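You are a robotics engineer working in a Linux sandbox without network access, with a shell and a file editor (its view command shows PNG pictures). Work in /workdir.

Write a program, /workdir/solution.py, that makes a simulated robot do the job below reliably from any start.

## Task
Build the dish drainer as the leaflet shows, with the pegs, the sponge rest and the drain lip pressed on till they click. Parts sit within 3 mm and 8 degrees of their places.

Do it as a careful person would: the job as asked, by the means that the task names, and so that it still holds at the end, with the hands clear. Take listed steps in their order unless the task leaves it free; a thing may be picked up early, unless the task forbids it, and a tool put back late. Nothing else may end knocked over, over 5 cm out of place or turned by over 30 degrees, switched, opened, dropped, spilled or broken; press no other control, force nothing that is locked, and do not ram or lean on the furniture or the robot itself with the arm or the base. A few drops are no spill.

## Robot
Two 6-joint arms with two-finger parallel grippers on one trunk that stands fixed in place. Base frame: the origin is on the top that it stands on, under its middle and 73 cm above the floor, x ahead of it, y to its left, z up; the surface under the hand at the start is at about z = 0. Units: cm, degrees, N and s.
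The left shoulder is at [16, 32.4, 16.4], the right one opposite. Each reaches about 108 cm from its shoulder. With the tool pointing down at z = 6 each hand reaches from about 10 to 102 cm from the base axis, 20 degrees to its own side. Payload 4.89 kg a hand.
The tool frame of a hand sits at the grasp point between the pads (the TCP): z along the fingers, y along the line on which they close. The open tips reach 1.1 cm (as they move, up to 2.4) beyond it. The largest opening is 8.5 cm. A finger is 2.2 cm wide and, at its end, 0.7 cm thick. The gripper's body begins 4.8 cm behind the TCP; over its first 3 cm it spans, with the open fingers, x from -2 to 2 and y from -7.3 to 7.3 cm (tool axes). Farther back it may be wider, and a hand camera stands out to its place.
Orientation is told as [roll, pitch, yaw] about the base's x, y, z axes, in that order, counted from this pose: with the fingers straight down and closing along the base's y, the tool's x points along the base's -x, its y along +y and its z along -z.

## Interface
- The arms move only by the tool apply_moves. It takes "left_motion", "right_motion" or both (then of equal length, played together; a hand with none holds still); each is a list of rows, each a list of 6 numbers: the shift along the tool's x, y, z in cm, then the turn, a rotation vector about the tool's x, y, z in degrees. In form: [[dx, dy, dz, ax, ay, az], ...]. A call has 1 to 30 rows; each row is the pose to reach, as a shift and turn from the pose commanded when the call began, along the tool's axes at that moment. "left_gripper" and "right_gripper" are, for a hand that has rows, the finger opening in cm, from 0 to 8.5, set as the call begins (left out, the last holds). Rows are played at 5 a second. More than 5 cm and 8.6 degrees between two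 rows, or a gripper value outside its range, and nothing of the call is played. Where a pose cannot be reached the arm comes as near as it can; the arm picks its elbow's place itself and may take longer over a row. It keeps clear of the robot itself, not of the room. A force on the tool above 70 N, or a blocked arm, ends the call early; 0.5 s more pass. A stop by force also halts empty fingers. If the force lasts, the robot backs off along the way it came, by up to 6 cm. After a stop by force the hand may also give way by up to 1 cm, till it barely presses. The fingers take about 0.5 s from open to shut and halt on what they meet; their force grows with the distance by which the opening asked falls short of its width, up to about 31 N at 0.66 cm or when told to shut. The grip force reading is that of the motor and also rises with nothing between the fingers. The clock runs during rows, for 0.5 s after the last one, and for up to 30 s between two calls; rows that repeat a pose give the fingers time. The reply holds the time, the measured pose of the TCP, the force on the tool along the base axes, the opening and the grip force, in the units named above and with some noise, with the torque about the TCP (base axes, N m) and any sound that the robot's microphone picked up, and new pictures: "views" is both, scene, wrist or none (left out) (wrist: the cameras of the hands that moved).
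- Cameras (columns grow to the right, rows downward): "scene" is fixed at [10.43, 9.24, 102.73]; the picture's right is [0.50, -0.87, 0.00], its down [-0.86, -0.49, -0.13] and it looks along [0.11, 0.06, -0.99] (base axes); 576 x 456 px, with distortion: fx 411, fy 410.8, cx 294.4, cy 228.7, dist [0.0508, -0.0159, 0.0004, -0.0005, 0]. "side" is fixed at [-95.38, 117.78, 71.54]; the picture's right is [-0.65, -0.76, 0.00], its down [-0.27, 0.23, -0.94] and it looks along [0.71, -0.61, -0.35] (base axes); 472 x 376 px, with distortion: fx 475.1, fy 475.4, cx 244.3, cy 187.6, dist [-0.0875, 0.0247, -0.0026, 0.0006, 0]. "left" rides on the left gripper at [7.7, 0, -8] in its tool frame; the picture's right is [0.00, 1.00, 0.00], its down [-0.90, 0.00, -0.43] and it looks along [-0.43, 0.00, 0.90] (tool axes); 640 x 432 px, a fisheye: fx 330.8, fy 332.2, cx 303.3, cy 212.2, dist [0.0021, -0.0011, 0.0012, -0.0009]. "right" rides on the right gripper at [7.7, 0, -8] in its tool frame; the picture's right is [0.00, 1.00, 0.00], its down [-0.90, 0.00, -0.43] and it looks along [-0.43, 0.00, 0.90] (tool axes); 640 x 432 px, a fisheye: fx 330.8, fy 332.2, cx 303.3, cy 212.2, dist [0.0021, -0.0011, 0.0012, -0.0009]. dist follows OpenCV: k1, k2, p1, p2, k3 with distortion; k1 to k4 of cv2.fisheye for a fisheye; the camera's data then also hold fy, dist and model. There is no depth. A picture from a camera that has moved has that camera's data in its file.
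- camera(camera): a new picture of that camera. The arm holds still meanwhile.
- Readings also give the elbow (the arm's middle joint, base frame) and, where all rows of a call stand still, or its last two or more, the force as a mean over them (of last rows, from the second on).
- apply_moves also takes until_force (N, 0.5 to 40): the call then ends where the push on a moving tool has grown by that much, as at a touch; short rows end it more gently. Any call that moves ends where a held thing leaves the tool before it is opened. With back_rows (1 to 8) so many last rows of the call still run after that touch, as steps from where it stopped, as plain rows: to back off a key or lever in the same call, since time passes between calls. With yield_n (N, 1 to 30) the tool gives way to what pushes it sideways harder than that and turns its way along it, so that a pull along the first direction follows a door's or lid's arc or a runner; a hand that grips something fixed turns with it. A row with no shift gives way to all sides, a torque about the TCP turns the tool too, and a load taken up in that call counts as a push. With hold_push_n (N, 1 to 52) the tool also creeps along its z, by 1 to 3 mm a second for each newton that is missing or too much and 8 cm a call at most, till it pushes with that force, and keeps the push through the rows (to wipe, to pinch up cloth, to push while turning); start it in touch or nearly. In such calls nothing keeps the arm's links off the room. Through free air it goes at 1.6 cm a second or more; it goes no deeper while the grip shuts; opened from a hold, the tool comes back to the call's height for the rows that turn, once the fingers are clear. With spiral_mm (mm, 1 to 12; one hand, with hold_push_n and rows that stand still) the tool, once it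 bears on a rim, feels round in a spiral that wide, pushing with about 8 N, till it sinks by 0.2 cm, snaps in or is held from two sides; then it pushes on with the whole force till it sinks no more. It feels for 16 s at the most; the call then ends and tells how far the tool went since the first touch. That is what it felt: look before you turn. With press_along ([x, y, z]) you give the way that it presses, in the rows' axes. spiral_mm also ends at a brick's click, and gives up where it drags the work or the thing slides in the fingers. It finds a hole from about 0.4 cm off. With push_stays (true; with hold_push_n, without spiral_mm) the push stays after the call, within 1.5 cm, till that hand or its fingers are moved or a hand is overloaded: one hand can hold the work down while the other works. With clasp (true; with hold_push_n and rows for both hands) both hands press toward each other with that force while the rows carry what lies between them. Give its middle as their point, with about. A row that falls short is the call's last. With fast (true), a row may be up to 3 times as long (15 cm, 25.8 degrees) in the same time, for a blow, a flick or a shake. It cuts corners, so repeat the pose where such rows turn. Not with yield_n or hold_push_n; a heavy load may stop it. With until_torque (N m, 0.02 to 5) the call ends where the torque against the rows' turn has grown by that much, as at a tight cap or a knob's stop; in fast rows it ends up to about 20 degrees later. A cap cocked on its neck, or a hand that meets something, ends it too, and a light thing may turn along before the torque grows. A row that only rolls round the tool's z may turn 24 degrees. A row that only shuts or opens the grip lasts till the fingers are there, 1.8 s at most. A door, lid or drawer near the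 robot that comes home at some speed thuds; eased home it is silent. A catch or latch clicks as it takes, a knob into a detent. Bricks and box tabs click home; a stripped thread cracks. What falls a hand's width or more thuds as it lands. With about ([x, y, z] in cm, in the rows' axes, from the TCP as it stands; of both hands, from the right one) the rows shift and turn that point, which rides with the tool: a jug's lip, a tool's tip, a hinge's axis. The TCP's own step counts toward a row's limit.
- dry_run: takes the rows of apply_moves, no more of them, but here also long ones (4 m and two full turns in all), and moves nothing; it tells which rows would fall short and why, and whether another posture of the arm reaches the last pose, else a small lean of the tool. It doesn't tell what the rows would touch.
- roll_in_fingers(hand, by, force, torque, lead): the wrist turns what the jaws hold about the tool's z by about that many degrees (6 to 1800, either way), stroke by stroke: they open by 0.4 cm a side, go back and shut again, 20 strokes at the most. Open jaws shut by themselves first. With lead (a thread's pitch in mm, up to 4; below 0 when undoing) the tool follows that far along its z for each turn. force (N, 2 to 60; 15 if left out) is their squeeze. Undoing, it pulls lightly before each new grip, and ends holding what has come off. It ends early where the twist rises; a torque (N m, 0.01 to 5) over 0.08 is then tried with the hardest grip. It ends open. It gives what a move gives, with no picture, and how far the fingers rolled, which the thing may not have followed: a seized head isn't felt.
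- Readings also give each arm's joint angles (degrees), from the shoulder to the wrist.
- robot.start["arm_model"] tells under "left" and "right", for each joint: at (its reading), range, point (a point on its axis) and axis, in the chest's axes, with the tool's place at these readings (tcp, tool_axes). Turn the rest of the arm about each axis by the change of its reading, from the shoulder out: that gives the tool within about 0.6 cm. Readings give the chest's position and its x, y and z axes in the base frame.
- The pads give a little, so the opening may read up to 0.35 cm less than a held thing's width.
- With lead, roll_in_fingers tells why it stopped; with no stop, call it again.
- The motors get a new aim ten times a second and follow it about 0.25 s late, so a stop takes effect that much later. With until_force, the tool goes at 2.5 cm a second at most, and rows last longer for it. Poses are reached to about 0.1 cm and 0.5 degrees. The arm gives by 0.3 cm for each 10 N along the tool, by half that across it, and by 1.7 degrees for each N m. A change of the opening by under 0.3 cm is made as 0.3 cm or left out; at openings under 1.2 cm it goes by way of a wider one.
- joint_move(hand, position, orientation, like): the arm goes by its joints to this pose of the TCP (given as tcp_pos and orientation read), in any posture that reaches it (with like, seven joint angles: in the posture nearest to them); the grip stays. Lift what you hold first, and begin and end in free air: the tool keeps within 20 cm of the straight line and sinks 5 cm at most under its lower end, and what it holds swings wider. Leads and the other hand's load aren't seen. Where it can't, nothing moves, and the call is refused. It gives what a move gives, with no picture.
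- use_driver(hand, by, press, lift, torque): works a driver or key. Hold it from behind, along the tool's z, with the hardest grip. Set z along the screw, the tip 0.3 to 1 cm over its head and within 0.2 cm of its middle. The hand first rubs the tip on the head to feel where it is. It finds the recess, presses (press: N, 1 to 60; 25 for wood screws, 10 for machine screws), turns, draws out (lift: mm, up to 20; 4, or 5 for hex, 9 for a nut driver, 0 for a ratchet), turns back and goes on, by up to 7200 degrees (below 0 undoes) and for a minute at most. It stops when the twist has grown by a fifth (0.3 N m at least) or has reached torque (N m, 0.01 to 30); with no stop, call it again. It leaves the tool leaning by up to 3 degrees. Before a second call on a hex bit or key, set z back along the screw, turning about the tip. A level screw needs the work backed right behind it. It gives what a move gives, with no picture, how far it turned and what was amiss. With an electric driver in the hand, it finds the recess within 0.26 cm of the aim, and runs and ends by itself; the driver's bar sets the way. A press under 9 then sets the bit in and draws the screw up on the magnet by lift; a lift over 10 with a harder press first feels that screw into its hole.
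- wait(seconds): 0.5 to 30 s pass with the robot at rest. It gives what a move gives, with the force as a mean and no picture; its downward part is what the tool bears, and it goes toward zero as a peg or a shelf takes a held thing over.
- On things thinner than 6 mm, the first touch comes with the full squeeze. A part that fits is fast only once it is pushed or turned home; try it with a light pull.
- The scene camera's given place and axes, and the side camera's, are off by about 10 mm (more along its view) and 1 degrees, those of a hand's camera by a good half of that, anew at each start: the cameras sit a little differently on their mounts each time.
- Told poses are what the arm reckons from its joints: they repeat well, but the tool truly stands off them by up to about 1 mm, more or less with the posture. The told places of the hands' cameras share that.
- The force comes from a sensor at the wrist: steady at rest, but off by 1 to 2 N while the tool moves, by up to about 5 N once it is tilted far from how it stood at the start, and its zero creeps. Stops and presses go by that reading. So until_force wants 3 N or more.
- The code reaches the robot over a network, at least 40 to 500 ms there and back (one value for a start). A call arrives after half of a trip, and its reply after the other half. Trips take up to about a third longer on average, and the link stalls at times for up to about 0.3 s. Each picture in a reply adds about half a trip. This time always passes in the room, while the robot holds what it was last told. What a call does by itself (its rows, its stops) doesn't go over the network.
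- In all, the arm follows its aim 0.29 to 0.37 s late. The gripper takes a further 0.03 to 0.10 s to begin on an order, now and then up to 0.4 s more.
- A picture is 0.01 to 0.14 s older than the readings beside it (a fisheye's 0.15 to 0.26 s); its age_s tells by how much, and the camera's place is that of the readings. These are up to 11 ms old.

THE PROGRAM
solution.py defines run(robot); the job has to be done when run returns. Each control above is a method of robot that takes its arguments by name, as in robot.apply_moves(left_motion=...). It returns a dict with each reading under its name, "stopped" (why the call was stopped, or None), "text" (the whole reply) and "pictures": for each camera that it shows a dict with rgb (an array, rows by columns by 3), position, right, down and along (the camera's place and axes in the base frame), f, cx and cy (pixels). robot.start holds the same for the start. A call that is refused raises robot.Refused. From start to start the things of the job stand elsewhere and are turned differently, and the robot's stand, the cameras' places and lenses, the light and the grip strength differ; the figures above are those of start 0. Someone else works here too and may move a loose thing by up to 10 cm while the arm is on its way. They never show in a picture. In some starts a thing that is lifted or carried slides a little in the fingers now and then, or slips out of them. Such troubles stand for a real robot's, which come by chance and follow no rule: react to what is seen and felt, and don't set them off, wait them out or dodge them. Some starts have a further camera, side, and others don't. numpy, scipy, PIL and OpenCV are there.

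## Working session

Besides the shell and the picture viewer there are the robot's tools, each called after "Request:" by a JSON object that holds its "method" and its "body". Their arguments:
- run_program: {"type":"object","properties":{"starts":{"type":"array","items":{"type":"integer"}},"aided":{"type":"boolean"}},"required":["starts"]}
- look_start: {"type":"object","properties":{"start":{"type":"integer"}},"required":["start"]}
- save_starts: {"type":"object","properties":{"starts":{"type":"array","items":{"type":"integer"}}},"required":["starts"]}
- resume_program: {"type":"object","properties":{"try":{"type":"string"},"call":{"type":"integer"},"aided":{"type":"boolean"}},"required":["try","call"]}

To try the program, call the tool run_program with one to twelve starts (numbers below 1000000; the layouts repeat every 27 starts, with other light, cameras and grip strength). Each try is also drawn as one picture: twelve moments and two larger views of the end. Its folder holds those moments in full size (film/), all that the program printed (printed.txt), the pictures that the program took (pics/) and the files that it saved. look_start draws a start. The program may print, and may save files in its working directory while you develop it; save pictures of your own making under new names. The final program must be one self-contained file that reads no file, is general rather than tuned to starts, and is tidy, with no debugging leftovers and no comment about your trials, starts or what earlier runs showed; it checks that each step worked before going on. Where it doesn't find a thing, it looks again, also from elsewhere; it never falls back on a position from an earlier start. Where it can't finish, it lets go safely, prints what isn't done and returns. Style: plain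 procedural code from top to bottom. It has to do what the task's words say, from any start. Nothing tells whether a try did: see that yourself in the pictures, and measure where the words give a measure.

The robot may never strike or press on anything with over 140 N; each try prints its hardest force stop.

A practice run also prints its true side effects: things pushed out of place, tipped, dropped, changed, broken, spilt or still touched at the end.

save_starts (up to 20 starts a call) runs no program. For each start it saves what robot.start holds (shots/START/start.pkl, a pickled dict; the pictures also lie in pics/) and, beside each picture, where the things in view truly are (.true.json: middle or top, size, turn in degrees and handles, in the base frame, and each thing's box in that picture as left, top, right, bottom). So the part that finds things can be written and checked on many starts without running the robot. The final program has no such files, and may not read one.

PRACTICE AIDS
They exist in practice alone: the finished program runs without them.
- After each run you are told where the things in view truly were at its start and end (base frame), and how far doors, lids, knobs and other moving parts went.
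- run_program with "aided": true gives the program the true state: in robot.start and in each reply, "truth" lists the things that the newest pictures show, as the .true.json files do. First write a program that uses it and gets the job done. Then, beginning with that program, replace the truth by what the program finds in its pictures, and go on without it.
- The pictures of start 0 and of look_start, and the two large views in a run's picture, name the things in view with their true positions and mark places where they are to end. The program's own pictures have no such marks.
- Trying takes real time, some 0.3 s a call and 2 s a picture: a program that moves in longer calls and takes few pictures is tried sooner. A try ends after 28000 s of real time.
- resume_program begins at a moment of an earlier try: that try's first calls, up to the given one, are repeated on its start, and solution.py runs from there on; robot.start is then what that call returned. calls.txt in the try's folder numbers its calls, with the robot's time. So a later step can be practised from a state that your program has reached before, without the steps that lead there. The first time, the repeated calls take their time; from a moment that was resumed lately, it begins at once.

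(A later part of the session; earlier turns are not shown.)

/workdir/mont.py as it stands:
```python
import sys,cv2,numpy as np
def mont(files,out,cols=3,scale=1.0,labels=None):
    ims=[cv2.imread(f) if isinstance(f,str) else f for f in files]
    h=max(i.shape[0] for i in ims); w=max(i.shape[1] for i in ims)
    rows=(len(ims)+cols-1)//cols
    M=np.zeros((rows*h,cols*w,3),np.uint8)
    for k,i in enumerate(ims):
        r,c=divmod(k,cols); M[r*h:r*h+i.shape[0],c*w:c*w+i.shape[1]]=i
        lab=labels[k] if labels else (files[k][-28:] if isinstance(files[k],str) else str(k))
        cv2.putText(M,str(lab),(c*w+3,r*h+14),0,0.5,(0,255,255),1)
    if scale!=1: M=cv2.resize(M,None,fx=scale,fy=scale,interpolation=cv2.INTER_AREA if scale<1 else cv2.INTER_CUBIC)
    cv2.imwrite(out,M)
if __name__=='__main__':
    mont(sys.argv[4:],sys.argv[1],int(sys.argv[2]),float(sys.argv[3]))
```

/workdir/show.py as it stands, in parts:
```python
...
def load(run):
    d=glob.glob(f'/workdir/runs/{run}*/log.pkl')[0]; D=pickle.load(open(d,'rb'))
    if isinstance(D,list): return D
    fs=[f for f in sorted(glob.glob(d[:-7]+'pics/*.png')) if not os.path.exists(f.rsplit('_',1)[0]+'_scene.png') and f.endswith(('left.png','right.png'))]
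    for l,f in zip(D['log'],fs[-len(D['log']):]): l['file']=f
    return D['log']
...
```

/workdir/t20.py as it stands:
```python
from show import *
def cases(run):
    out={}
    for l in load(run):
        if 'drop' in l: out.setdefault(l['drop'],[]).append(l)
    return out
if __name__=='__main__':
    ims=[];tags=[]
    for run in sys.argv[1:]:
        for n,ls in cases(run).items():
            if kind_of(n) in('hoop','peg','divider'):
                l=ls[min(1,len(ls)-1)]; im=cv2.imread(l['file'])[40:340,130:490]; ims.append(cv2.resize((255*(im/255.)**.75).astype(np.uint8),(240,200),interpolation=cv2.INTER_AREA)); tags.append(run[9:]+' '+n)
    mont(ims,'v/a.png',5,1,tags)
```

View /workdir/runs/024_start23/film.png

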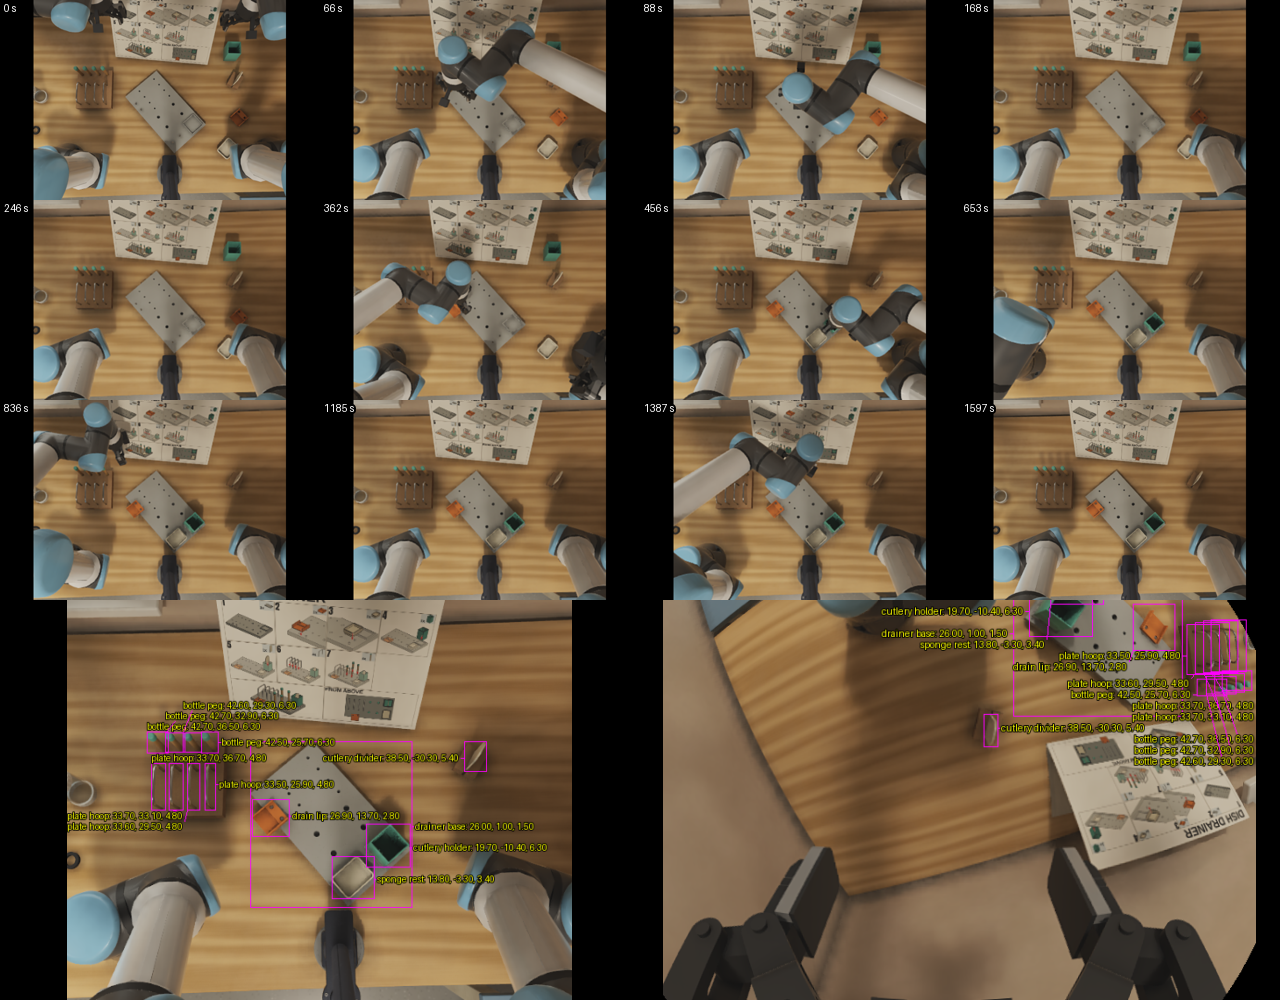

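```bash
cd /workdir && ls runs/024_start23 runs/024_start23/pics | head -100 | tr '\n' ' '; echo; cut -c1-150 runs/024_start23/calls.txt | awk 'NR<6 || (NR>150 && NR<200)'; cat src/f_find.py tail.py
```

```text
runs/024_start23: calls.txt film film.png pics printed.txt solution.py  runs/024_start23/pics: 000_left.json 000_left.png 000_right.json 000_right.png 000_scene.json 000_scene.png 000_side.json 000_side.png 002_left.json 002_left.png 005_left.json 005_left.png 007_left.json 007_left.png 010_right.json 010_right.png 013_right.json 013_right.png 015_right.json 015_right.png 020_right.json 020_right.png 024_right.json 024_right.png 026_right.json 026_right.png 029_right.json 029_right.png 032_right.json 032_right.png 040_left.json 040_left.png 043_left.json 043_left.png 045_left.json 045_left.png 048_left.json 048_left.png 050_left.json 050_left.png 055_right.json 055_right.png 057_right.json 057_right.png 060_right.json 060_right.png 064_left.json 064_left.png 066_left.json 066_left.png 069_left.json 069_left.png 073_right.json 073_right.png 075_right.json 075_right.png 078_right.json 078_right.png 080_right.json 080_right.png 082_right.json 082_right.png 086_left.json 086_left.png 088_left.json 088_left.png 091_left.json 091_left.png 093_left.json 093_left.png 095_left.json 095_left.png 100_left.json 100_left.png 103_left.json 103_left.png 108_left.json 108_left.png 112_left.json 112_left.png 116_left.json 116_left.png 121_left.json 121_left.png 124_left.json 124_left.png 128_left.json 128_left.png 137_left.json 137_left.png 141_right.json 
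1 3.4 s apply_moves
2 4.5 s apply_moves
3 7.3 s apply_moves
4 8.4 s apply_moves
5 11.7 s apply_moves
151 523.4 s apply_moves
152 524.5 s apply_moves
153 529.7 s apply_moves
154 530.8 s apply_moves
155 535.0 s apply_moves
156 536.1 s apply_moves
157 540.3 s apply_moves
158 541.4 s apply_moves
159 545.2 s apply_moves
160 546.2 s apply_moves
161 556.7 s apply_moves
162 560.6 s apply_moves
163 561.7 s apply_moves
164 567.1 s apply_moves
165 568.2 s apply_moves
166 572.4 s apply_moves
167 573.5 s apply_moves
168 577.7 s apply_moves
169 578.8 s apply_moves
170 582.6 s apply_moves
171 583.7 s apply_moves
172 596.0 s apply_moves
173 597.2 s apply_moves
174 600.8 s apply_moves
175 601.9 s apply_moves
176 605.5 s apply_moves
177 606.6 s apply_moves
178 612.6 s apply_moves
179 613.7 s apply_moves
180 617.5 s apply_moves
181 618.6 s apply_moves
182 622.6 s apply_moves
183 623.7 s apply_moves
184 653.4 s apply_moves
185 654.5 s apply_moves
186 658.3 s apply_moves
187 659.3 s apply_moves
188 663.2 s apply_moves
189 664.3 s apply_moves
190 692.9 s apply_moves
191 694.0 s apply_moves
192 702.6 s apply_moves
193 705.2 s apply_moves
194 706.3 s apply_moves
195 713.7 s apply_moves
196 714.8 s apply_moves
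197 747.0 s apply_moves
198 751.9 s apply_moves
199 753.0 s apply_moves


# ---------------------------------------------------------------- finding things

# Colour, its height and size; then how far to slide from there, in what steps, how far to turn, in what steps.
SIGNS = {"base": ("pale", 2, 16, 8, 0.5, 360, 3),
         "pack": ("teal", 11.4, 1.8, 6, 0.4, 360, 5), "stand": ("pale", 7, 4, 2.5, 0.3, 180, 8),
         "holder": ("teal", 5.5, 6, 3, 0.3, 90, 6), "lip": ("orange", 0.8, 5, 1.5, 0.25, 360, 8),
         "rest": ("pale", 2.2, 5.5, 2, 0.25, 180, 6)}
FIXTURES = [box(*FEET[hand][:2], 6.5, 6.5, 0, 22) for hand in HANDS] + [box(-2, 0, 6, 4.5, 0, 12)]
# Two rounds of high places for the right hand to look from (mirrored for the left): x, y, z, yaw, pitch.
LOOKOUTS = ([(37, -15, 50, 0, 28), (36, -5, 48, 0, -25), (37, -42, 50, 0, 28)],
            [(42, -30, 44, -60, 15), (40, 0, 44, 60, 10), (30, -25, 44, 0, -15), (50, -40, 44, 50, 20), (28, -10, 44, 0, 28)])


def ensemble(job, name):
    """The shape of a thing with what stands on it, and its coloured patches."""
    members = [(kind_of(name), np.zeros(3))] + [(kind_of(n), job["things"][n]["pose"][:3, 3]) for n in riders(job, name)]
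    model = joined([(SHAPES[kind], offset) for kind, offset in members])
    carrier, above = {"pack": ("peg", 10.1), "stand": ("divider", 2)}.get(name, (kind_of(name), -1))
    points = SHAPES[carrier]["edges"][:, :3]
    patches = [points[points[:, 2] > above] + offset for kind, offset in members if kind == carrier]
    return (dict(model, edges=SHAPES["base"]["edges"]) if name == "base" else model), patches


def veiled(job, view, name):
    """The view, knowing that the robot and the other things hide some of it."""
    others = [other for other in located(job) if name not in (other, job["things"][other]["on"])]
    return dict(view, hidden=view["hidden"] + [(np.eye(4), FIXTURES)]
                + [(place_of(job, other), SHAPES[kind_of(other)]["solids"] or BULK[other] * (other == "leaflet")) for other in others])


def echoes(name, pose):
    """The pose, and those with which it is easily confused: the pack looks much the same one place along its row."""
    return [pose @ level(x, 0, 0) for x in ((0, -3.6, 3.6) if name == "pack" else (0,))]


def find(job, name, views):
    """The best match for a thing anywhere in the views, as (merit, pose)."""
    colour, height, size, radius, step, symmetry, turn = SIGNS[name]
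    model, patches = ensemble(job, name)

    def judged(view, pose):
        inside, around = colour_shares(view, colour, [moved(pose, patch) for patch in patches])
        return support([view], model, pose)[0] * (inside - around), pose

    found = []
    for view in views:
        merit, best = best_of(judged(view, pose) for seed in seeds(view, colour, height, size)[:3 if size > 10 else 8]
                              for _, pose in search(view, model, level(*seed[:2], 0), radius, np.arange(0, symmetry, turn), step, keep=2))
        if merit > 0.1:
            found += [judged(view, refine([view], model, pose)) for pose in echoes(name, best)]
    return best_of(found)


def find_leaflet(views):
    """The leaflet stands at the back and faces the robot."""
    found = [match for view in views for y in (-36, -12, 12, 36)
             for match in search(view, SHAPES["leaflet"], level(58, y, 0, -90), 12, np.arange(-30, 31, 2), 0.5, keep=2)]
    return best_of(found)


def recognise(job, names, views, merits):
    """Note where the views show these things more clearly than so far."""
    for name in [name for name in names if merits.get(name, 0) < 0.5]:
        seen = [veiled(job, dict(view, camera=view["tool"] @ job["mounts"][view["hand"]]), name) for view in views]
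        merit, pose = find_leaflet(seen) if name == "leaflet" else find(job, name, seen)
        if merit > merits.get(name, 0.3):
            merits[name], job["things"][name]["pose"] = merit, pose


def first_looks(job):
    """Views of the table that need no swing of the shoulders, as these could brush things near the arms' feet."""
    views = []
    for hand in HANDS:
        heading = heading_of(job, hand)
        for pitch in (0, 28, -25):
            lack, way = route(hand, tool_pose(job, hand), stance(hand, heading, 35, 50, pitch), 8.5, [], tool_pose(job, other_hand(hand)))
            if lack <= 0 and not play(job, hand, way, 8.5):
                views.append(look(job, hand))
    return views


def survey(job, names, views):
    """Look over the table till these things are found, beginning with the given views; returns those that were not."""
    merits = {}
    for spots, hand in [((), None)] + [(spots, hand) for spots in LOOKOUTS for hand in HANDS[::-1]]:
        for x, y, z, yaw, pitch in spots:
            views += look_from(job, hand, [level(x, INWARD[hand] * y, z, INWARD[hand] * yaw) @ frame(turn=Y * pitch) @ DOWN])
        recognise(job, names, views, merits)
        if len(merits) == len(names) and min(merits.values()) > (0.35 if hand == "left" else 0.4):
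            break
        views = []
    return [name for name in names if name not in merits]


def find_again(job, name, near):
    """Look for a thing that stands on the table, first near that point; tells whether it was found."""
    return not survey(job, [name], look_around(job, near * (1, 1, 0) + 3 * Z, 36, [0], job["busy"]))


def calibrate_camera(job, hand):
    """Look at the base from several sides to learn how the hand's camera really sits; tells whether that worked."""
    base, model, views = place_of(job, "base"), SHAPES["base"], []
    middle = moved(base, (-2, 0, 2))
    for roll, pitch, distance, aside in ((-90, 10, 28, 9), (-25, 25, 35, -9), (-25, 15, 28, 11), (40, 0, 27, -9), (110, 10, 29, 0)):
        ends = [aimed(job, hand, middle, distance + more, roll + turn, pitch + lean) @ frame(Y * aside)
                for more in (0, 5, 12) for lean in (0, -15, 15, -30) for turn in (0, 20, -20)]
        for view in look_from(job, hand, ends):
            view = veiled(job, view, "base")
            fits = [refine([view], model, pose, np.full(6, 1.5), (5, 4, 2.5, 2)) for height in np.arange(-2, 2.1, 0.8)
                    for _, pose in search(view, model, raised(base, height), 3.5, np.arange(-3, 4), 0.25, keep=1)]
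            fit, view["base"] = best_of((support([view], model, pose)[0], pose) for pose in fits)
            views += [view] * int(fit > 0.55)
    if len(views) < 3:
        return False
    mount, base = calibrate(views, job["mounts"][hand], base)
    if min(support([view], model, base)[0] for view in views) < 0.45:
        return False
    job["mounts"][hand], job["things"]["base"]["pose"] = mount, base
    return True


def locate(job, name, view, reach=1.5):
    """Fit a thing near where it was last seen; tells whether it is there. The farther off, the clearer it has to be."""
    view, (model, _), guess = veiled(job, view, name), ensemble(job, name), place_of(job, name)
    found = search(view, model, guess, reach, np.arange(-8, 9, 2), 0.15, keep=3)
    for start in [guess] + echoes(name, best_of(found + [(0, guess)])[1])[1:]:
        pose = refine([view], model, start, reaches=(6, 4, 2.5, 2))
        found.append((support([view], model, pose)[0], pose))
    merit, pose = best_of((fit - min(0.33 + 0.15 * distance_between(guess, pose), 0.48), pose) for fit, pose in found)
    if merit > 0:
        job["things"][name]["pose"] = pose
    return merit > 0


def ribbing(view, pose):
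    """How clearly ribs show in the middle of the holder's inner walls at +y and -y."""
    x, z = np.meshgrid(np.arange(-2, 2.01, 0.05), np.arange(6.4, 7.6, 0.05))
    eye, total = moved(inverse(pose), view["camera"][:3, 3]), 0
    for side in (1, -1):
        wall = moved(pose, np.dstack([x, np.full_like(x, side * 2.38), z]))
        if side * eye[1] < 1.5 and unhidden(view, wall).all():
            profile = np.log(sample(view["image"], project(view, wall)).mean((0, 2)) + 10)[None]
            ripple = np.abs(cv2.GaussianBlur(profile, (0, 0), 1) - cv2.GaussianBlur(profile, (0, 0), 4))[0]
            total += ripple[np.abs(x[0]) < 0.75].mean() - ripple[(np.abs(x[0]) > 0.9) & (np.abs(x[0]) < 1.8)].mean()
    return total


# ================================================================ DEVELOPMENT TAIL
import pickle, time, base64, traceback, copy
np.set_printoptions(precision=2, suppress=True, linewidth=190)
DEV = {"log": [], "calls": 0, "states": [], "stack": [], "job": None}
STATE = None
DEV["lines"] = []
def P(*a): DEV["lines"].append(f"[{DEV['calls']:3d} {DEV['job']['last']['time_s'] if DEV['job'] else 0:6.1f}] " + " ".join(map(str, a)))
class Counting:
    def __init__(s, r): s.r = r; s.start = r.start; s.Refused = r.Refused
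    def __getattr__(s, n):
        f = getattr(s.r, n)
        def g(**k):
            DEV["calls"] += 1
            r = f(**k)
            if "truth" in r and r["truth"]: DEV["truth"] = r["truth"]
            if n == "dry_run": DEV["dry"] = r["text"]
            if n == "apply_moves":
                h = "left" if "left_motion" in k else "right"
                opts = {a: b for a, b in k.items() if not a.endswith("_motion") and a not in ("views", "press_along")}
                if r["stopped"] or r.get("heard") or "reach" in r["text"] or set(opts) - {h + "_gripper"} or opts.get(h + "_gripper") == 0:
                    P("   ", h[0], opts, "p", r[h + "_tcp_pos"], "F", r.get(h + "_mean force", r[h + "_wrist_force"]), "gap", r[h + "_finger_gap"], "|", (r["stopped"] or "")[:170], "heard " + str(r["heard"]) if r.get("heard") else "", "OUT-OF-REACH " + r["text"][max(0, r["text"].find("out of reach") - 60):][:260].replace("\n", " ") if "out of reach" in r["text"] else "")
            return r
        return g
def snap(job): return copy.deepcopy({k: v for k, v in job.items() if k not in ("robot", "last")})
def wrap(name, before=None, after=None):
    if name not in globals(): return
    f = globals()[name]
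    def g(*a, **k):
        if before: before(*a, **k)
        DEV["stack"].append(name)
        try: r = f(*a, **k)
        except Trouble as e:
            if not hasattr(e, "told"): e.told = 1; P("TROUBLE", DEV.get("part"), "in", name, e)
            raise
        finally: DEV["stack"].pop()
        if after: after(r, *a, **k)
        return r
    globals()[name] = g
def flat(p): return None if p is None else np.r_[p[:3, 3], yaw_of(p), tilt_of(p)]
def after_look(v, job, hand):
    pic = job["last"]["pictures"][hand]
    DEV["log"].append(dict(call=DEV["calls"], tag="/".join(DEV["stack"][-2:]) + " " + DEV.get("part", ""), cam=hand, pic={k: x for k, x in pic.items() if k != "rgb"}, mount=job["mounts"][hand], last={k: x for k, x in job["last"].items() if k not in ("pictures", "text")}, state=snap(job)))
    v["entry"] = DEV["log"][-1]; v["entry"]["truth"] = job["last"].get("truth")
def before_assemble(job, name, *a):
    DEV["part"] = name; DEV["states"].append((DEV["calls"], name, snap(job))); P("=====", name, "cpu %.0f" % time.process_time())
def before_held(job, view): DEV["held0"] = job["held"]["pose"]
def after_held(r, job, view):
    held, r, name = DEV["held0"], job["held"]["pose"], job["held"]["name"]
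    view["entry"].update(held0=held, held=r, name=name)
    P("  held", as_row(r @ inverse(held)), "tip", r[:3, 3] - held[:3, 3], "sup %.2f %d" % support([dict(view, hidden=view["hidden"][:2])], SHAPES[kind_of(name)], view["tool"] @ r))
    if job["last"].get("truth"):
        k = kind_of(name); b = BULK[k][0]; mid = moved(view["tool"] @ held, (b[0] + b[1]) / 2)
        c = [t for t in job["last"]["truth"] if t["name"].endswith(k)]
        if c:
            t = min(c, key=lambda t: np.linalg.norm(t["centre"] - mid)); d = view["tool"][:3, :3].T @ (t["centre"] - mid)
            P("  TRUE-prior (tool axes)", d, "tilt", t["tilt"], "prior tilt %.1f" % tilt_of(view["tool"] @ held), "SLID" if np.abs(d).max() > 0.3 or t["tilt"] > 3 else "")
def after_sitting(r, job, name, view):
    view["entry"].setdefault("located", {})[name] = place_of(job, name) @ r[1]
    P("  sitting", name, "%.2f" % r[0], as_row(r[1]))
CENTRES = {"lip": (0, 0, 0.8), "rest": (0, 0, 1.4), "holder": (0, 0, 4.3), "divider": (0, 0, 5.1), "hoop": (0, 0, 4.45), "peg": (0, 0, 5.9)}
def verdict(job):
    job["last"] = job["robot"].apply_moves(left_motion=[[0] * 6], views="both"); T = job["last"].get("truth")
    if not T: return
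    b = [t for t in T if t["name"] == "drainer base"]
    if not b: return P("END no base in truth")
    B = level(*b[0]["centre"][:2], 0, b[0]["yaw"]); out = []
    for k, spots in SEATS.items():
        for sp in spots:
            m = moved(B, np.add(sp, CENTRES[k])); c = [t for t in T if t["name"].endswith(k)]
            t = min(c, key=lambda t: np.linalg.norm(t["centre"] - m)) if c else None
            out.append(k[:2] + ("?" if t is None else "%.0f" % (10 * np.linalg.norm(t["centre"] - m)) + ("/%d" % t["tilt"] if t["tilt"] > 1 else "")))
    P("END mm", " ".join(out))
def before_locate(job, name, *a): DEV["was"] = job["things"][name]["pose"]
def after_locate(r, job, name, view, *a):
    now = job["things"][name]["pose"]; view["entry"].setdefault("located", {})[name] = now
    P("  locate", name, r, flat(now), "moved", as_row(inverse(DEV["was"]) @ now)[[0, 1, 5]], "sup %.2f %d" % support([veiled(job, view, name)], ensemble(job, name)[0], now))
wrap("look", after=after_look)
wrap("assemble", before_assemble)
wrap("measure_held", before_held, after_held)
wrap("sitting", after=after_sitting)
wrap("in_reach", after=lambda r, *a: r or P("  NOT IN REACH", DEV["dry"][:200]))
wrap("ribbing", after=lambda r, *a: P("  ribs %.0f" % (1000 * r)))
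wrap("locate", before_locate, after_locate)
wrap("find", after=lambda r, job, name, views: P("  find", name, "%.2f" % r[0], flat(r[1])))
wrap("find_leaflet", after=lambda r, views: P("  find leaflet %.2f" % r[0], flat(r[1])))
wrap("calibrate_camera", after=lambda r, job, hand: P("  mount", r, hand, as_row(job["mounts"][hand]), "base", flat(place_of(job, "base"))))
wrap("pick", lambda job, name, plan: P("  pick", name, plan["hand"], "lean", plan["lean"], "w", plan["width"], "cost %.1f" % plan["cost"]))
wrap("hunt", after=lambda r, job, name, views, spot: P("  hunt", name, spot, "%.2f" % r[0], flat(r[1]), "mid", moved(r[1], CENTRES[kind_of(name)]), "true", [(t["centre"], t["tilt"]) for t in DEV.get("truth", []) if t["name"].endswith(kind_of(name)) and np.linalg.norm(t["centre"] - moved(r[1], CENTRES[kind_of(name)])) < 6]))
def after_study(r, job):
    k = kind_of(job["held"]["name"]); m = moved(held_place(job), CENTRES[k]); P("  study", as_row(job["held"]["pose"] @ job["held"]["grip"]), "true-mid", [(t["centre"] - m, t["tilt"]) for t in DEV.get("truth", []) if t["name"].endswith(k) and np.linalg.norm(t["centre"] - m) < 3], "tilt %.1f" % tilt_of(held_place(job)))
wrap("study_held", after=after_study)
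for n in ("recover", "find_fallen", "take_lying", "hand_over", "shift", "put_back", "push_home", "review", "aim_anew", "let_go", "return_to"): wrap(n, (lambda n: lambda *a: P("  >>", n, "STEP" if n in ("take_lying", "shift", "put_back", "push_home", "return_to") else "", "cpu %.0f" % time.process_time()))(n))
for n in ("insert", "align", "travel", "follow", "survey", "inspect_holder", "straighten", "first_looks", "look_from", "check_seat", "fetch"): wrap(n)
exec(open_extra) if (open_extra := globals().get("EXTRA")) else None
_begin = begin
def begin(robot):
    if STATE:
        job = pickle.loads(base64.b64decode(STATE)); job.update(robot=robot, last=robot.start); globals()["take_stock"] = lambda job: None
    else: job = _begin(robot)
    DEV["job"] = job; return job
_run = run
def run(robot):
    try: _run(Counting(robot)); verdict(DEV["job"])
    except Exception: print(traceback.format_exc()[-700:])
    finally:
        P("END cpu %.0f" % time.process_time())
        open("full.txt", "w").write("\n".join(DEV["lines"])); print("\n".join(l[:150] for l in DEV["lines"] if "TROUBLE" in l or "END" in l or "STEP" in l or "blocked" in l))
        pickle.dump({"log": DEV["log"], "states": DEV["states"]}, open("log.pkl", "wb"))
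```

```bash
cd /workdir && for d in runs/01[6-9]* runs/02*; do echo $d $(stat -c %y $d/solution.py | cut -c12-19) $(stat -c %y $d/film.png | cut -c12-19) $(stat -c %y $d/pics/000_left.png 2>/dev/null| cut -c12-19) $(tail -1 $d/calls.txt | cut -c1-20) $(grep -h "END cpu" $d/printed.txt | tail -1); done; nproc; cat lg.py; cat src/b_shapes.py
```

```text
runs/016_start14 13:47:01 00:00:00 00:00:00 50 79.0 s apply_move
runs/017_start0 13:56:12 00:00:00 00:00:00 312 875.2 s apply_mo [312 875.2] END cpu 211
runs/017_start14 13:56:12 00:00:00 00:00:00 150 377.3 s apply_mo [151 377.3] END cpu 137
runs/017_start2 13:56:14 00:00:00 00:00:00 281 740.0 s apply_mo [281 740.0] END cpu 136
runs/018_start0 14:22:56 00:00:00 00:00:00 6 13.2 s apply_moves
runs/019_start1 14:29:42 00:00:00 00:00:00 279 802.4 s apply_mo [279 802.4] END cpu 223
runs/019_start13 14:29:01 00:00:00 00:00:00 284 749.6 s apply_mo [284 749.6] END cpu 154
runs/019_start14 14:29:46 00:00:00 00:00:00 302 706.1 s apply_mo [302 706.1] END cpu 148
runs/019_start15 14:29:38 00:00:00 00:00:00 286 663.7 s apply_mo [286 663.7] END cpu 139
runs/019_start16 14:29:07 00:00:00 00:00:00 322 746.3 s apply_mo [322 746.3] END cpu 187
runs/019_start17 14:29:45 00:00:00 00:00:00 299 754.5 s apply_mo [299 754.5] END cpu 132
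runs/019_start18 14:29:07 00:00:00 00:00:00 296 698.8 s apply_mo [296 698.8] END cpu 140
runs/019_start3 14:29:03 00:00:00 00:00:00 293 688.0 s apply_mo [293 688.0] END cpu 142
runs/020_start15 15:00:38 00:00:00 00:00:00 265 87.5 s dry_run
runs/021_start19 15:10:10 00:00:00 00:00:00 215 598.6 s apply_mo [215 598.6] END cpu 122
runs/021_start20 15:10:11 00:00:00 00:00:00 90 310.2 s apply_mov [ 90 310.2] END cpu 109
runs/021_start5 15:10:13 00:00:00 00:00:00 208 548.5 s apply_mo [208 548.5] END cpu 121
runs/021_start6 15:10:13 00:00:00 00:00:00 217 625.6 s apply_mo [217 625.6] END cpu 125
runs/022_start1 15:52:45 00:00:00 00:00:00 316 879.9 s apply_mo [316 879.9] END cpu 185
runs/022_start16 15:52:45 00:00:00 00:00:00 313 824.8 s apply_mo [313 824.8] END cpu 213
runs/022_start17 15:52:45 00:00:00 00:00:00 375 1106.5 s apply_m [375 1106.5] END cpu 166
runs/023_start16 16:36:40 00:00:00 561 2164.6 s apply_m [561 2164.6] END cpu 766
runs/024_start21 17:35:21 00:00:00 00:00:00 448 1088.9 s apply_m
runs/024_start22 17:35:22 00:00:00 00:00:00 325 1026.1 s apply_m
runs/024_start23 17:35:21 00:00:00 00:00:00 350 1597.1 s apply_m
2
import sys,re,glob
t=open(glob.glob(f'/workdir/runs/{sys.argv[1]}*/full.txt')[0]).read().split('\n'); a=int(sys.argv[2]) if len(sys.argv)>2 else 0; b=int(sys.argv[3]) if len(sys.argv)>3 else 9999
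for l in t:
    m=re.match(r'\[ *(\d+) +[\d.]+\] (.*)',l)
    if m and a<=int(m[1])<=b:
        x=m[2]
        x=re.sub(r'stopped in row \d+ \(\w+ hand\): ','',x); x=x.replace('the force on the tool changed by as much as was asked','TOUCH'); x=re.sub(r'; the commanded pose.*?(heard|$)',r' \1',x)
        x=re.sub(r"array\(|[(),'{}]|_gripper|hold_|_n\b|_force|it sank and bears again. or is ",'',x); x=re.sub(r' +',' ',x).replace('[ ','[').replace(' ]',']').replace(' 0. ',' 0 ').replace(' 0.]',' 0]')
        print(m[1],x.strip()[:170])


# ---------------------------------------------------------------- the kit
# Each part's frame has its origin under its middle, z up.

HOOP_HOLES = [(u, v) for u in (-13.8, -10.4, -7.0, -3.6) for v in (5.7, -2.7)]
PEG_HOLES = [(u, v) for u in (0.3, 5.8) for v in (4.5, -4.0)]
LOOSE = ("pack", "holder", "rest", "lip", "stand")
# The parts that come standing in a block.
HOMES = {f"{kind} {number}": {"on": "pack", "pose": level(x, y, 0.4)}
         for kind, y in (("hoop", -9), ("peg", 0)) for number, x in enumerate((-5.4, -1.8, 1.8, 5.4), 1)}
HOMES["divider"] = {"on": "stand", "pose": level(0, 0, 0.4)}


def base_shape():
    holes = [ring(u, v, 2, 0.31, count=8) for u, v in HOOP_HOLES] + [ring(u, v, 2, 0.61) for u, v in PEG_HOLES]
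    return shape(holes + [rim(0, 0, 2, 16, 9, step=1.0), rim(12.2, 4.8, 2.87, 2.88, 2.88, step=1.0)], [box(0, 0, 16, 9, 0, 2)])


def lip_shape():
    edges = [line((-2.3, y, z), (2.3, y, z)) for y, z in ((2.83, 0.85), (0.64, 0.85), (-2.83, 0.3), (2.83, 0), (-2.83, 0))]
    for side in (1, -1):
        edges += [line((side * x, -2.7, z), (side * x, 2.7, z)) for x, z in ((2.7, 1.58), (2.4, 1.58), (2.7, 0))]
        edges.append(ring(side * 1.7, 1.73, 0.85, 0.45, count=16))
    walls = [box(side * 2.55, 0, 0.15, 2.83, 0, 1.58) for side in (1, -1)]
    return shape(edges + [posts(2.7, 2.83, 0.1, 1.5)], walls + [box(0, 1.73, 2.7, 1.1, 0, 0.85), box(0, 0, 2.7, 2.83, 0, 0.3)])


def rest_shape():
    feet = [ring(0, y, 0, 0.6, count=4) for y in (2, -2)]
    return shape(feet + [rim(0, 0, 2.68, 2.78, 3.68, 0.75), rim(0, 0, 2.68, 2.55, 3.45, 0.6), rim(0, 0, 1.0, 2.78, 3.68, 0.75)],
                 [box(0, 0, 2.78, 3.68, 1.0, 2.68)])


def holder_shape():
    return shape([rim(0, 0, 8.48, 2.77, 2.77), rim(0, 0, 8.48, 2.53, 2.53), rim(0, 0, 0, 2.77, 2.77), posts(2.77, 2.77, 0.2, 8.3)],
                 [box(0, 0, 2.77, 2.77, 0, 8.48)])


def divider_shape():
    corners = [(-2.42, 0), (-2.42, 8.05), (-1.2, 10), (1.2, 10), (2.42, 8.05), (2.42, 0), (-2.42, 0)]
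    edges = [line((x, *a), (x, *b)) for x in (0.18, -0.18) for a, b in zip(corners, corners[1:])]
    return shape(edges, [box(0, 0, 0.18, 2.42, 0, 8.05), box(0, 0, 0.18, 1.8, 8, 9), box(0, 0, 0.18, 1.2, 8, 10)])


def hoop_shape():
    bend = [(0, 2.4 + 1.8 * np.cos(a), 6.8 + 1.8 * np.sin(a)) for a in np.linspace(0, np.pi / 2, 5)]
    half = np.array([(0, 4.2, 0)] + bend)
    wire = np.r_[half, half[::-1] * (1, -1, 1)]
    tips = [ring(0, y, 0, 0.28, 1, count=8) for y in (4.2, -4.2)]
    return shape([rod(a, b, 0.28, 0.5) for a, b in zip(wire, wire[1:])] + tips,
                 [box(0, 0, 0.22, 3, 8.38, 8.82)] + [box(0, y, 0.22, 0.22, 0, 7.4) for y in (4.2, -4.2)])


def peg_shape():
    return shape([rod((0, 0, 0.2), (0, 0, 10), 0.59, 0.5), rod((0, 0, 10.3), (0, 0, 11.4), 0.77, 0.2),
                  ring(0, 0, 10.2, 0.77, 1, 16), ring(0, 0, 11.52, 0.77, -1, 16), ring(0, 0, 0, 0.59, 1)],
                 [box(0, 0, 0.62, 0.62, 10.2, 11.5)])


def joined(members):
    """One shape from (shape, offset) pairs."""
    return shape([model["edges"] + np.r_[offset, np.zeros(7)] for model, offset in members],
                 [solid + offset for model, offset in members for solid in model["solids"]])


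def block_shape(y, half_x, half_y, height):
    return shape([rim(0, y, z, half_x, half_y, step=0.6) for z in (0, height)], [box(0, y, half_x, half_y, 0, height)])


def leaflet_shape():
    corners = [(-21, -9.65, 0), (21, -9.65, 0), (21, 5.5, 26.4), (-21, 5.5, 26.4), (-21, -9.65, 0)]
    return shape([line(a, b, step=1.0) for a, b in zip(corners, corners[1:])])


SHAPES = {"base": base_shape(), "lip": lip_shape(), "rest": rest_shape(), "holder": holder_shape(),
          "divider": divider_shape(), "hoop": hoop_shape(), "peg": peg_shape(), "leaflet": leaflet_shape(),
          "pack": block_shape(-6.4, 7.5, 8.35, 3.18), "stand": block_shape(0, 2.5, 3.2, 2.4)}

# Boxes that a hand has to keep out of.
BULK = {"base": [box(0, 0, 16, 9, 0, 2), box(12.2, 4.8, 3.2, 3.2, 2, 2.9)], "lip": [box(0, 0, 2.7, 2.85, 0, 1.6)],
        "rest": [box(0, 0, 2.8, 3.7, 0, 2.7)], "holder": [box(0, 0, 2.8, 2.8, 0, 8.5)],
        "divider": [box(0, 0, 0.2, half, 0, top) for half, top in ((1.8, 10), (2.45, 9))], "peg": [box(0, 0, 0.7, 0.7, 0, 11.8)],
        "hoop": [box(0, 0, 0.3, half, 0, top) for half, top in ((2.9, 8.88), (3.6, 8.6), (4.1, 8.1), (4.5, 7.4))],
        "pack": SHAPES["pack"]["solids"], "stand": SHAPES["stand"]["solids"],
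        "leaflet": [box(0, 0.76 * k + 0.15, 21, 9.5 - 0.76 * k, 0, 2.65 * k + 2.65) for k in range(10)]}


def fingertip(gap):
    """How far the finger tips reach beyond the TCP at this opening."""
    return np.sqrt(5.75 ** 2 - (gap / 2 - 0.55) ** 2) - 3.3


def gripper_solids(gap):
    tip, half = fingertip(gap), gap / 2
    solids = [box(0, 0, 3.8, 4.3, -17, -6.8)]
    for side in (1, -1):
        solids += [box(0, side * (half + 0.4), 1.15, 0.45, tip - 3.8, tip + 0.05),
                   box(0, side * (half + 0.8), 1.2, 0.8, tip - 3.8, tip - 1.7),
                   box(0, side * (half + 1.6), 2.0, 1.65, -9.4, tip - 3.7)]
    return solids
```

```bash
cd /workdir && cat runs/024_start23/pics/152_*.json | head -c 700; echo; python - <<'E'
import json,glob,numpy as np
for f in sorted(glob.glob('runs/024_start23/pics/*.json')):
    n=int(f.split('/')[-1][:3])
    if n==0 or not(n<100 or 140<n<215): continue
    d=json.load(open(f)); p=np.array(d['position']); a=np.array(d['along']); t=p+a*(3-p[2])/a[2]
    print(f.split('/')[-1][:5],p.round().astype(int),'->',t[:2].round().astype(int),end=' | ')
E
cat t21.py t27.py; cat inj_tail.py
```

```text
002_l [30 24 58] -> [56 19] | 005_l [35 23 61] -> [33 24] | 007_l [28 25 54] -> [89 13] | 010_r [ 32 -27  58] -> [ 59 -25] | 013_r [ 37 -26  61] -> [ 34 -26] | 015_r [ 30 -27  54] -> [ 92 -22] | 020_r [24 14 29] -> [30 11] | 024_r [32 -5 37] -> [33 -4] | 026_r [16  8 30] -> [20 11] | 029_r [39 -6 26] -> [36  5] | 032_r [35  2 30] -> [27  3] | 040_l [38 -2 29] -> [32 -5] | 043_l [18  2 37] -> [18  2] | 045_l [38  8 30] -> [38  3] | 048_l [13 -2 26] -> [24 -6] | 050_l [22 -4 30] -> [27  2] | 055_r [ 34 -15  61] -> [ 31 -15] | 057_r [26 -5 52] -> [86 -5] | 060_r [ 34 -42  61] -> [ 31 -42] | 064_l [34 15 61] -> [31 15] | 066_l [26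  5 52] -> [86  5] | 069_l [34 42 61] -> [31 42] | 073_r [ 39 -25  54] -> [ 44 -34] | 075_r [37 -5 53] -> [44  7] | 078_r [ 21 -25  50] -> [ 61 -25] | 080_r [ 47 -43  54] -> [ 50 -40] | 082_r [ 25 -10  55] -> [ 23 -10] | 086_l [39 25 54] -> [44 33] | 088_l [37  5 53] -> [44 -7] | 091_l [20 25 50] -> [61 25] | 093_l [47 44 54] -> [50 40] | 095_l [25 10 55] -> [23 10] | 141_r [ 46 -29  23] -> [ 52 -29] | 143_r [ 51 -34  23] -> [ 51 -28] | 146_r [ 43 -28  22] -> [ 52 -29] | 150_r [ 43 -29  16] -> [ 50 -29] | 154_r [ 14 -15  20] -> [ 20 -10] | 158_r [ 14 -15  18] -> [ 19 -11] | 163_r [ 14 -15  24] -> [21 -9] | 166_r [26 30 28] -> [33 54] | 168_r [ 34 -15  61] -> [ 32 -15] | 171_r [26 -5 52] -> [86 -5] | 173_r [ 34 -42  61] -> [ 31 -42] | 176_l [34 15 61] -> [32 15] | 178_l [26  5 52] -> [84  5] | 181_l [34 42 61] -> [32 42] | 184_r [ 39 -25  54] -> [ 44 -34] | 186_r [37 -5 53] -> [44  7] | 188_r [ 21 -25  50] -> [ 61 -25] | 191_r [ 47 -43  54] -> [ 50 -39] | 193_r [ 25 -10  55] -> [ 23 -10] | 196_l [39 25 54] -> [44 34] | 198_l [37  6 53] -> [44 -7] | 201_l [21 25 50] -> [61 25] | 203_l [47 44 54] -> [50 40] | 205_l [25 10 55] -> [23 10] | 207_l [28 58 29] -> [34 54] | 209_l [28 52 29] -> [34 55] | 212_l [33 48 29] -> [34 56] | 214_l [28 61 31] -> [33 55] | from t20 import *
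def errs(kind,pose,T):
    m=moved(pose,dict(lip=(0,0,.8),rest=(0,0,1.4),holder=(0,0,4.3),divider=(0,0,5.1),hoop=(0,0,4.45),peg=(0,0,5.9))[kind])
    c=[t for t in T if t['name'].endswith(kind)]
    if not c: return 99,0
    t=min(c,key=lambda t:np.linalg.norm(t['centre']-m)); return np.linalg.norm(t['centre']-m), t['tilt']
import dev
_best=best_of; LAST=[]
def bo(found):
    found=list(found); LAST[:]=found; return _best(found)
dev.best_of=bo
if __name__=='__main__':
  for run in sys.argv[1:]:
    known={}; out=[]
    for n,ls in cases(run).items():
        if os.environ.get('K') and kind_of(n) not in os.environ['K']: continue
        job=ls[0]['state']; job['things'].update(known); T=[t for l in ls for t in l['truth']]; t0=time.time()
        best=hunt(job,n,[mk(l) for l in ls],ls[0]['place'][:3,3]*(1,1,0))
        k=kind_of(n); e=errs(k,best[1],T)
        if e[0]<1: known[n]={'on':None,'pose':best[1]}
        print(run[9:],n,'%.0fs'%(time.time()-t0),'best %.2f err %.2f tilt %.0f/%d |'%(best[0],e[0],tilt_of(best[1]),e[1]),' '.join('%.1f/%.0f/%.0f%s'%(r[0],100*r[1][0],tilt_of(r[1][1]),'*' if errs(k,r[1][1],T)[0]<.5 else '') for r in sorted(LAST,key=lambda r:-r[0])[:8]),flush=True)
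        out.append((n,best[1]))
    pickle.dump(out,open(f'v/{run}.pkl','wb'))
from show import *
L=load('023_start16'); ls=[l for l in L if l['call'] in (153,155,157)]; job=ls[0]['state']; job['last']=ls[0]['last']
views=[veiled(job,mk(l),'divider') for l in ls]
P=settle(views,SHAPES['divider'],frame((33.55,-20.5,.18),(0,0,57))@frame(turn=Y*90)); print(as_row(P),clearness(views,'divider',P))
for v in views:
    print(colour_shares(v,'pale',[moved(P,patch_of('divider'))]), sample(tints(v),project(v,moved(P,[[(0,0,5)]]))))
E=SHAPES['divider']['edges']; c=evidence(job,views,moved(P,E[None,::4,:3]),'pale'); t=E[::4,3:6]@P[:3,:3].T
print(np.einsum('ni,nj,ijn->n',t,t,c[:9].reshape(3,3,-1)).round(2))
print(blocked(E[:,:3],moved(inverse(P),np.mean([v['camera'][:3,3] for v in views],0)),SHAPES['divider']['solids']).mean())

# ---- fault injection: open the fingers during a carry
_carry = carry
def carry(job, place):
    name = job["held"]["name"]; DEV.setdefault("dropped", set())
    key = int(abs(DEV["job"]["robot"].start["left_tcp_pos"][0]) * 100 + abs(DEV["job"]["robot"].start["right_tcp_pos"][1]) * 100)
    if name in DROPS and name not in DEV["dropped"] and "spot" in job["held"]:
        DEV["dropped"].add(name); hand = job["held"]["hand"]; rng = np.random.default_rng(key + len(DEV["dropped"]) + SEED)
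        way = way_to(job, hand, place @ inverse(job["held"]["pose"]), tool_pose(job, other_hand(hand)))
        k = rng.integers(1, max(2, len(way) - 4)); play(job, hand, way[:k]); held = job["held"]
        job["last"] = job["robot"].apply_moves(**{hand + "_motion": rows_for(job, hand, way[k:k + 3]), hand + "_gripper": min(held["open"] + 1, 8.5)})
        job["held"], job["missed at"] = None, moved(way[k] @ held["pose"], SHAPES[kind_of(name)]["middle"])
        raise Trouble("INJECTED drop at %s" % job["missed at"])
    return _carry(job, place)cat: 'runs/024_start23/pics/152_*.json': No such file or directory
```

```bash
cd /workdir && cat show.py dev.py 2>/dev/null | head -60; cat t20.py | head -30; python -c "
import json;d=json.load(open('runs/024_start23/pics/060_right.json'));print(d)"
```

```text
import sys
from dev import *
def load(run):
    d=glob.glob(f'/workdir/runs/{run}*/log.pkl')[0]; D=pickle.load(open(d,'rb'))
    if isinstance(D,list): return D
    fs=[f for f in sorted(glob.glob(d[:-7]+'pics/*.png')) if not os.path.exists(f.rsplit('_',1)[0]+'_scene.png') and f.endswith(('left.png','right.png'))]
    for l,f in zip(D['log'],fs[-len(D['log']):]): l['file']=f
    return D['log']
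def tool_of(last,h):
    T=frame(last[h+'_tcp_pos']); T[:3,:3]=Rotation.from_euler('xyz',last[h+'_orientation'],degrees=True).as_matrix(); return T@DOWN
NOMINAL=frame((7.7,0,-8)); NOMINAL[:3,:3]=unit(np.array([[0,1,0],[-.9023,0,-.4311],[-.4311,0,.9023]])).T
def mk(l,mount=None):
    pic=l['pic'] if 'rgb' in l['pic'] else dict(l['pic'],rgb=cv2.imread(l['file'])[...,::-1])
    v=make_view(pic,tool_of(l['last'],l['cam']),l.get('mount',NOMINAL) if mount is None else mount); v['hand']=l['cam']
    v['hidden']=[(v['tool'],gripper_solids(np.clip(l['last'][l['cam']+'_finger_gap'],0,8.5)))]; return v
def items(l,v):
    job=l['state']; out=[]
    for n,p in l.get('located',{}).items(): out.append((ensemble(job,n)[0],p))
    if l.get('held') is not None: out.append((SHAPES[kind_of(l['name'])],v['tool']@l['held']))
    elif 'held0' in l: out.append((SHAPES[kind_of(l['name'])],v['tool']@l['held0']))
    return out
if __name__=='__main__':
    L=load(sys.argv[1])
    if len(sys.argv)==2:
        print('; '.join(f"{l['call']} {l['tag']}" for l in L)); sys.exit()
    calls=eval(sys.argv[2]); cols=int(sys.argv[3]); mode=sys.argv[4] if len(sys.argv)>4 else 'full'
    S=[l for l in L if l['call'] in calls]; ims=[]
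    for l in S:
        v=mk(l); size=1200//cols
        if mode=='full': ims.append(draw(v,items(l,v),size=size,full=True))
        elif mode=='fit': ims.append(draw(v,items(l,v)[-1:],size=size,pad=35))
        else:
            x0,y0,x1,y1=eval(mode); ims.append(cv2.resize((255*(cv2.imread(l['file'])[y0:y1,x0:x1]/255.)**.7).astype(np.uint8),None,fx=size/(x1-x0),fy=size/(x1-x0),interpolation=cv2.INTER_CUBIC))
    mont(ims,'v/a.png',cols,1,[f"{l['call']} {l['tag']}" for l in S])
import os
os.environ['OMP_NUM_THREADS']='1'; os.environ['OPENBLAS_NUM_THREADS']='1'
import pickle,glob,time,sys
for f in sorted(glob.glob('/workdir/src/*.py')): exec(compile(open(f).read(),f,'exec'))
from mont import mont
from lay import layout
np.set_printoptions(precision=3,suppress=True,linewidth=170)
def draw(view,items,pad=25,size=400,gam=.75,full=False):
    P=[outline(view,m,p)[1] for m,p in items]; px=np.concatenate(P) if P else np.zeros((0,2))
    if full or not len(px): lo=np.zeros(2,int); hi=np.array([640,432])
    else: lo=np.maximum(px.min(0)-pad,0).astype(int); hi=np.minimum(px.max(0)+pad,(640,432)).astype(int)
    im=view['image'][lo[1]:hi[1],lo[0]:hi[0],::-1]
    scale=size/max(im.shape[:2])
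    im=cv2.resize((255*(im/255.)**gam).astype(np.uint8),None,fx=scale,fy=scale,interpolation=cv2.INTER_CUBIC)
    for k,px in enumerate(P):
        for q in (px-lo+.5)*scale-.5: cv2.circle(im,(int(q[0]*16),int(q[1]*16)),11,[(255,0,255),(0,255,0),(255,255,0),(0,0,255)][k%4],-1,cv2.LINE_AA,4)
    return im
NAMES={'base':'drainer base','lip':'drain lip','rest':'sponge rest','holder':'cutlery holder','stand':'slotted block','divider':'cutlery divider','pack':'packing block','leaflet':'drainer leaflet','hoop':'plate hoop','peg':'bottle peg'}
def true_pose(s,n):
    T=layout(s%27)
    if n=='pack':
        pg=np.mean([t['centre'] for t in T['bottle peg']],0); y=T['plate hoop'][0]['yaw']; hp=np.mean([t['centre'] for t in T['plate hoop']],0)
        P=level(pg[0],pg[1],0,y); return P if (P[:3,1]@(pg-hp))>0 else P@level(0,0,0,180)
    t=T[NAMES[n if n!='stand' else 'divider']][0]; return level(t['centre'][0],t['centre'][1],0,t['yaw'])
from show import *
def cases(run):
    out={}
    for l in load(run):
        if 'drop' in l: out.setdefault(l['drop'],[]).append(l)
    return out
if __name__=='__main__':
    ims=[];tags=[]
    for run in sys.argv[1:]:
        for n,ls in cases(run).items():
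            if kind_of(n) in('hoop','peg','divider'):
                l=ls[min(1,len(ls)-1)]; im=cv2.imread(l['file'])[40:340,130:490]; ims.append(cv2.resize((255*(im/255.)**.75).astype(np.uint8),(240,200),interpolation=cv2.INTER_AREA)); tags.append(run[9:]+' '+n)
    mont(ims,'v/a.png',5,1,tags)
{'position': [33.95, -41.91, 60.57], 'right': [0.0039, 1.0, 0.0055], 'down': [0.9989, -0.0037, -0.0464], 'along': [-0.0463, 0.0057, -0.9989], 'f': 330.8, 'cx': 303.3, 'cy': 212.2, 'fy': 332.2, 'dist': [0.0021, -0.0011, 0.0012, -0.0009], 'model': 'fisheye', 'age_s': 0.208}
```

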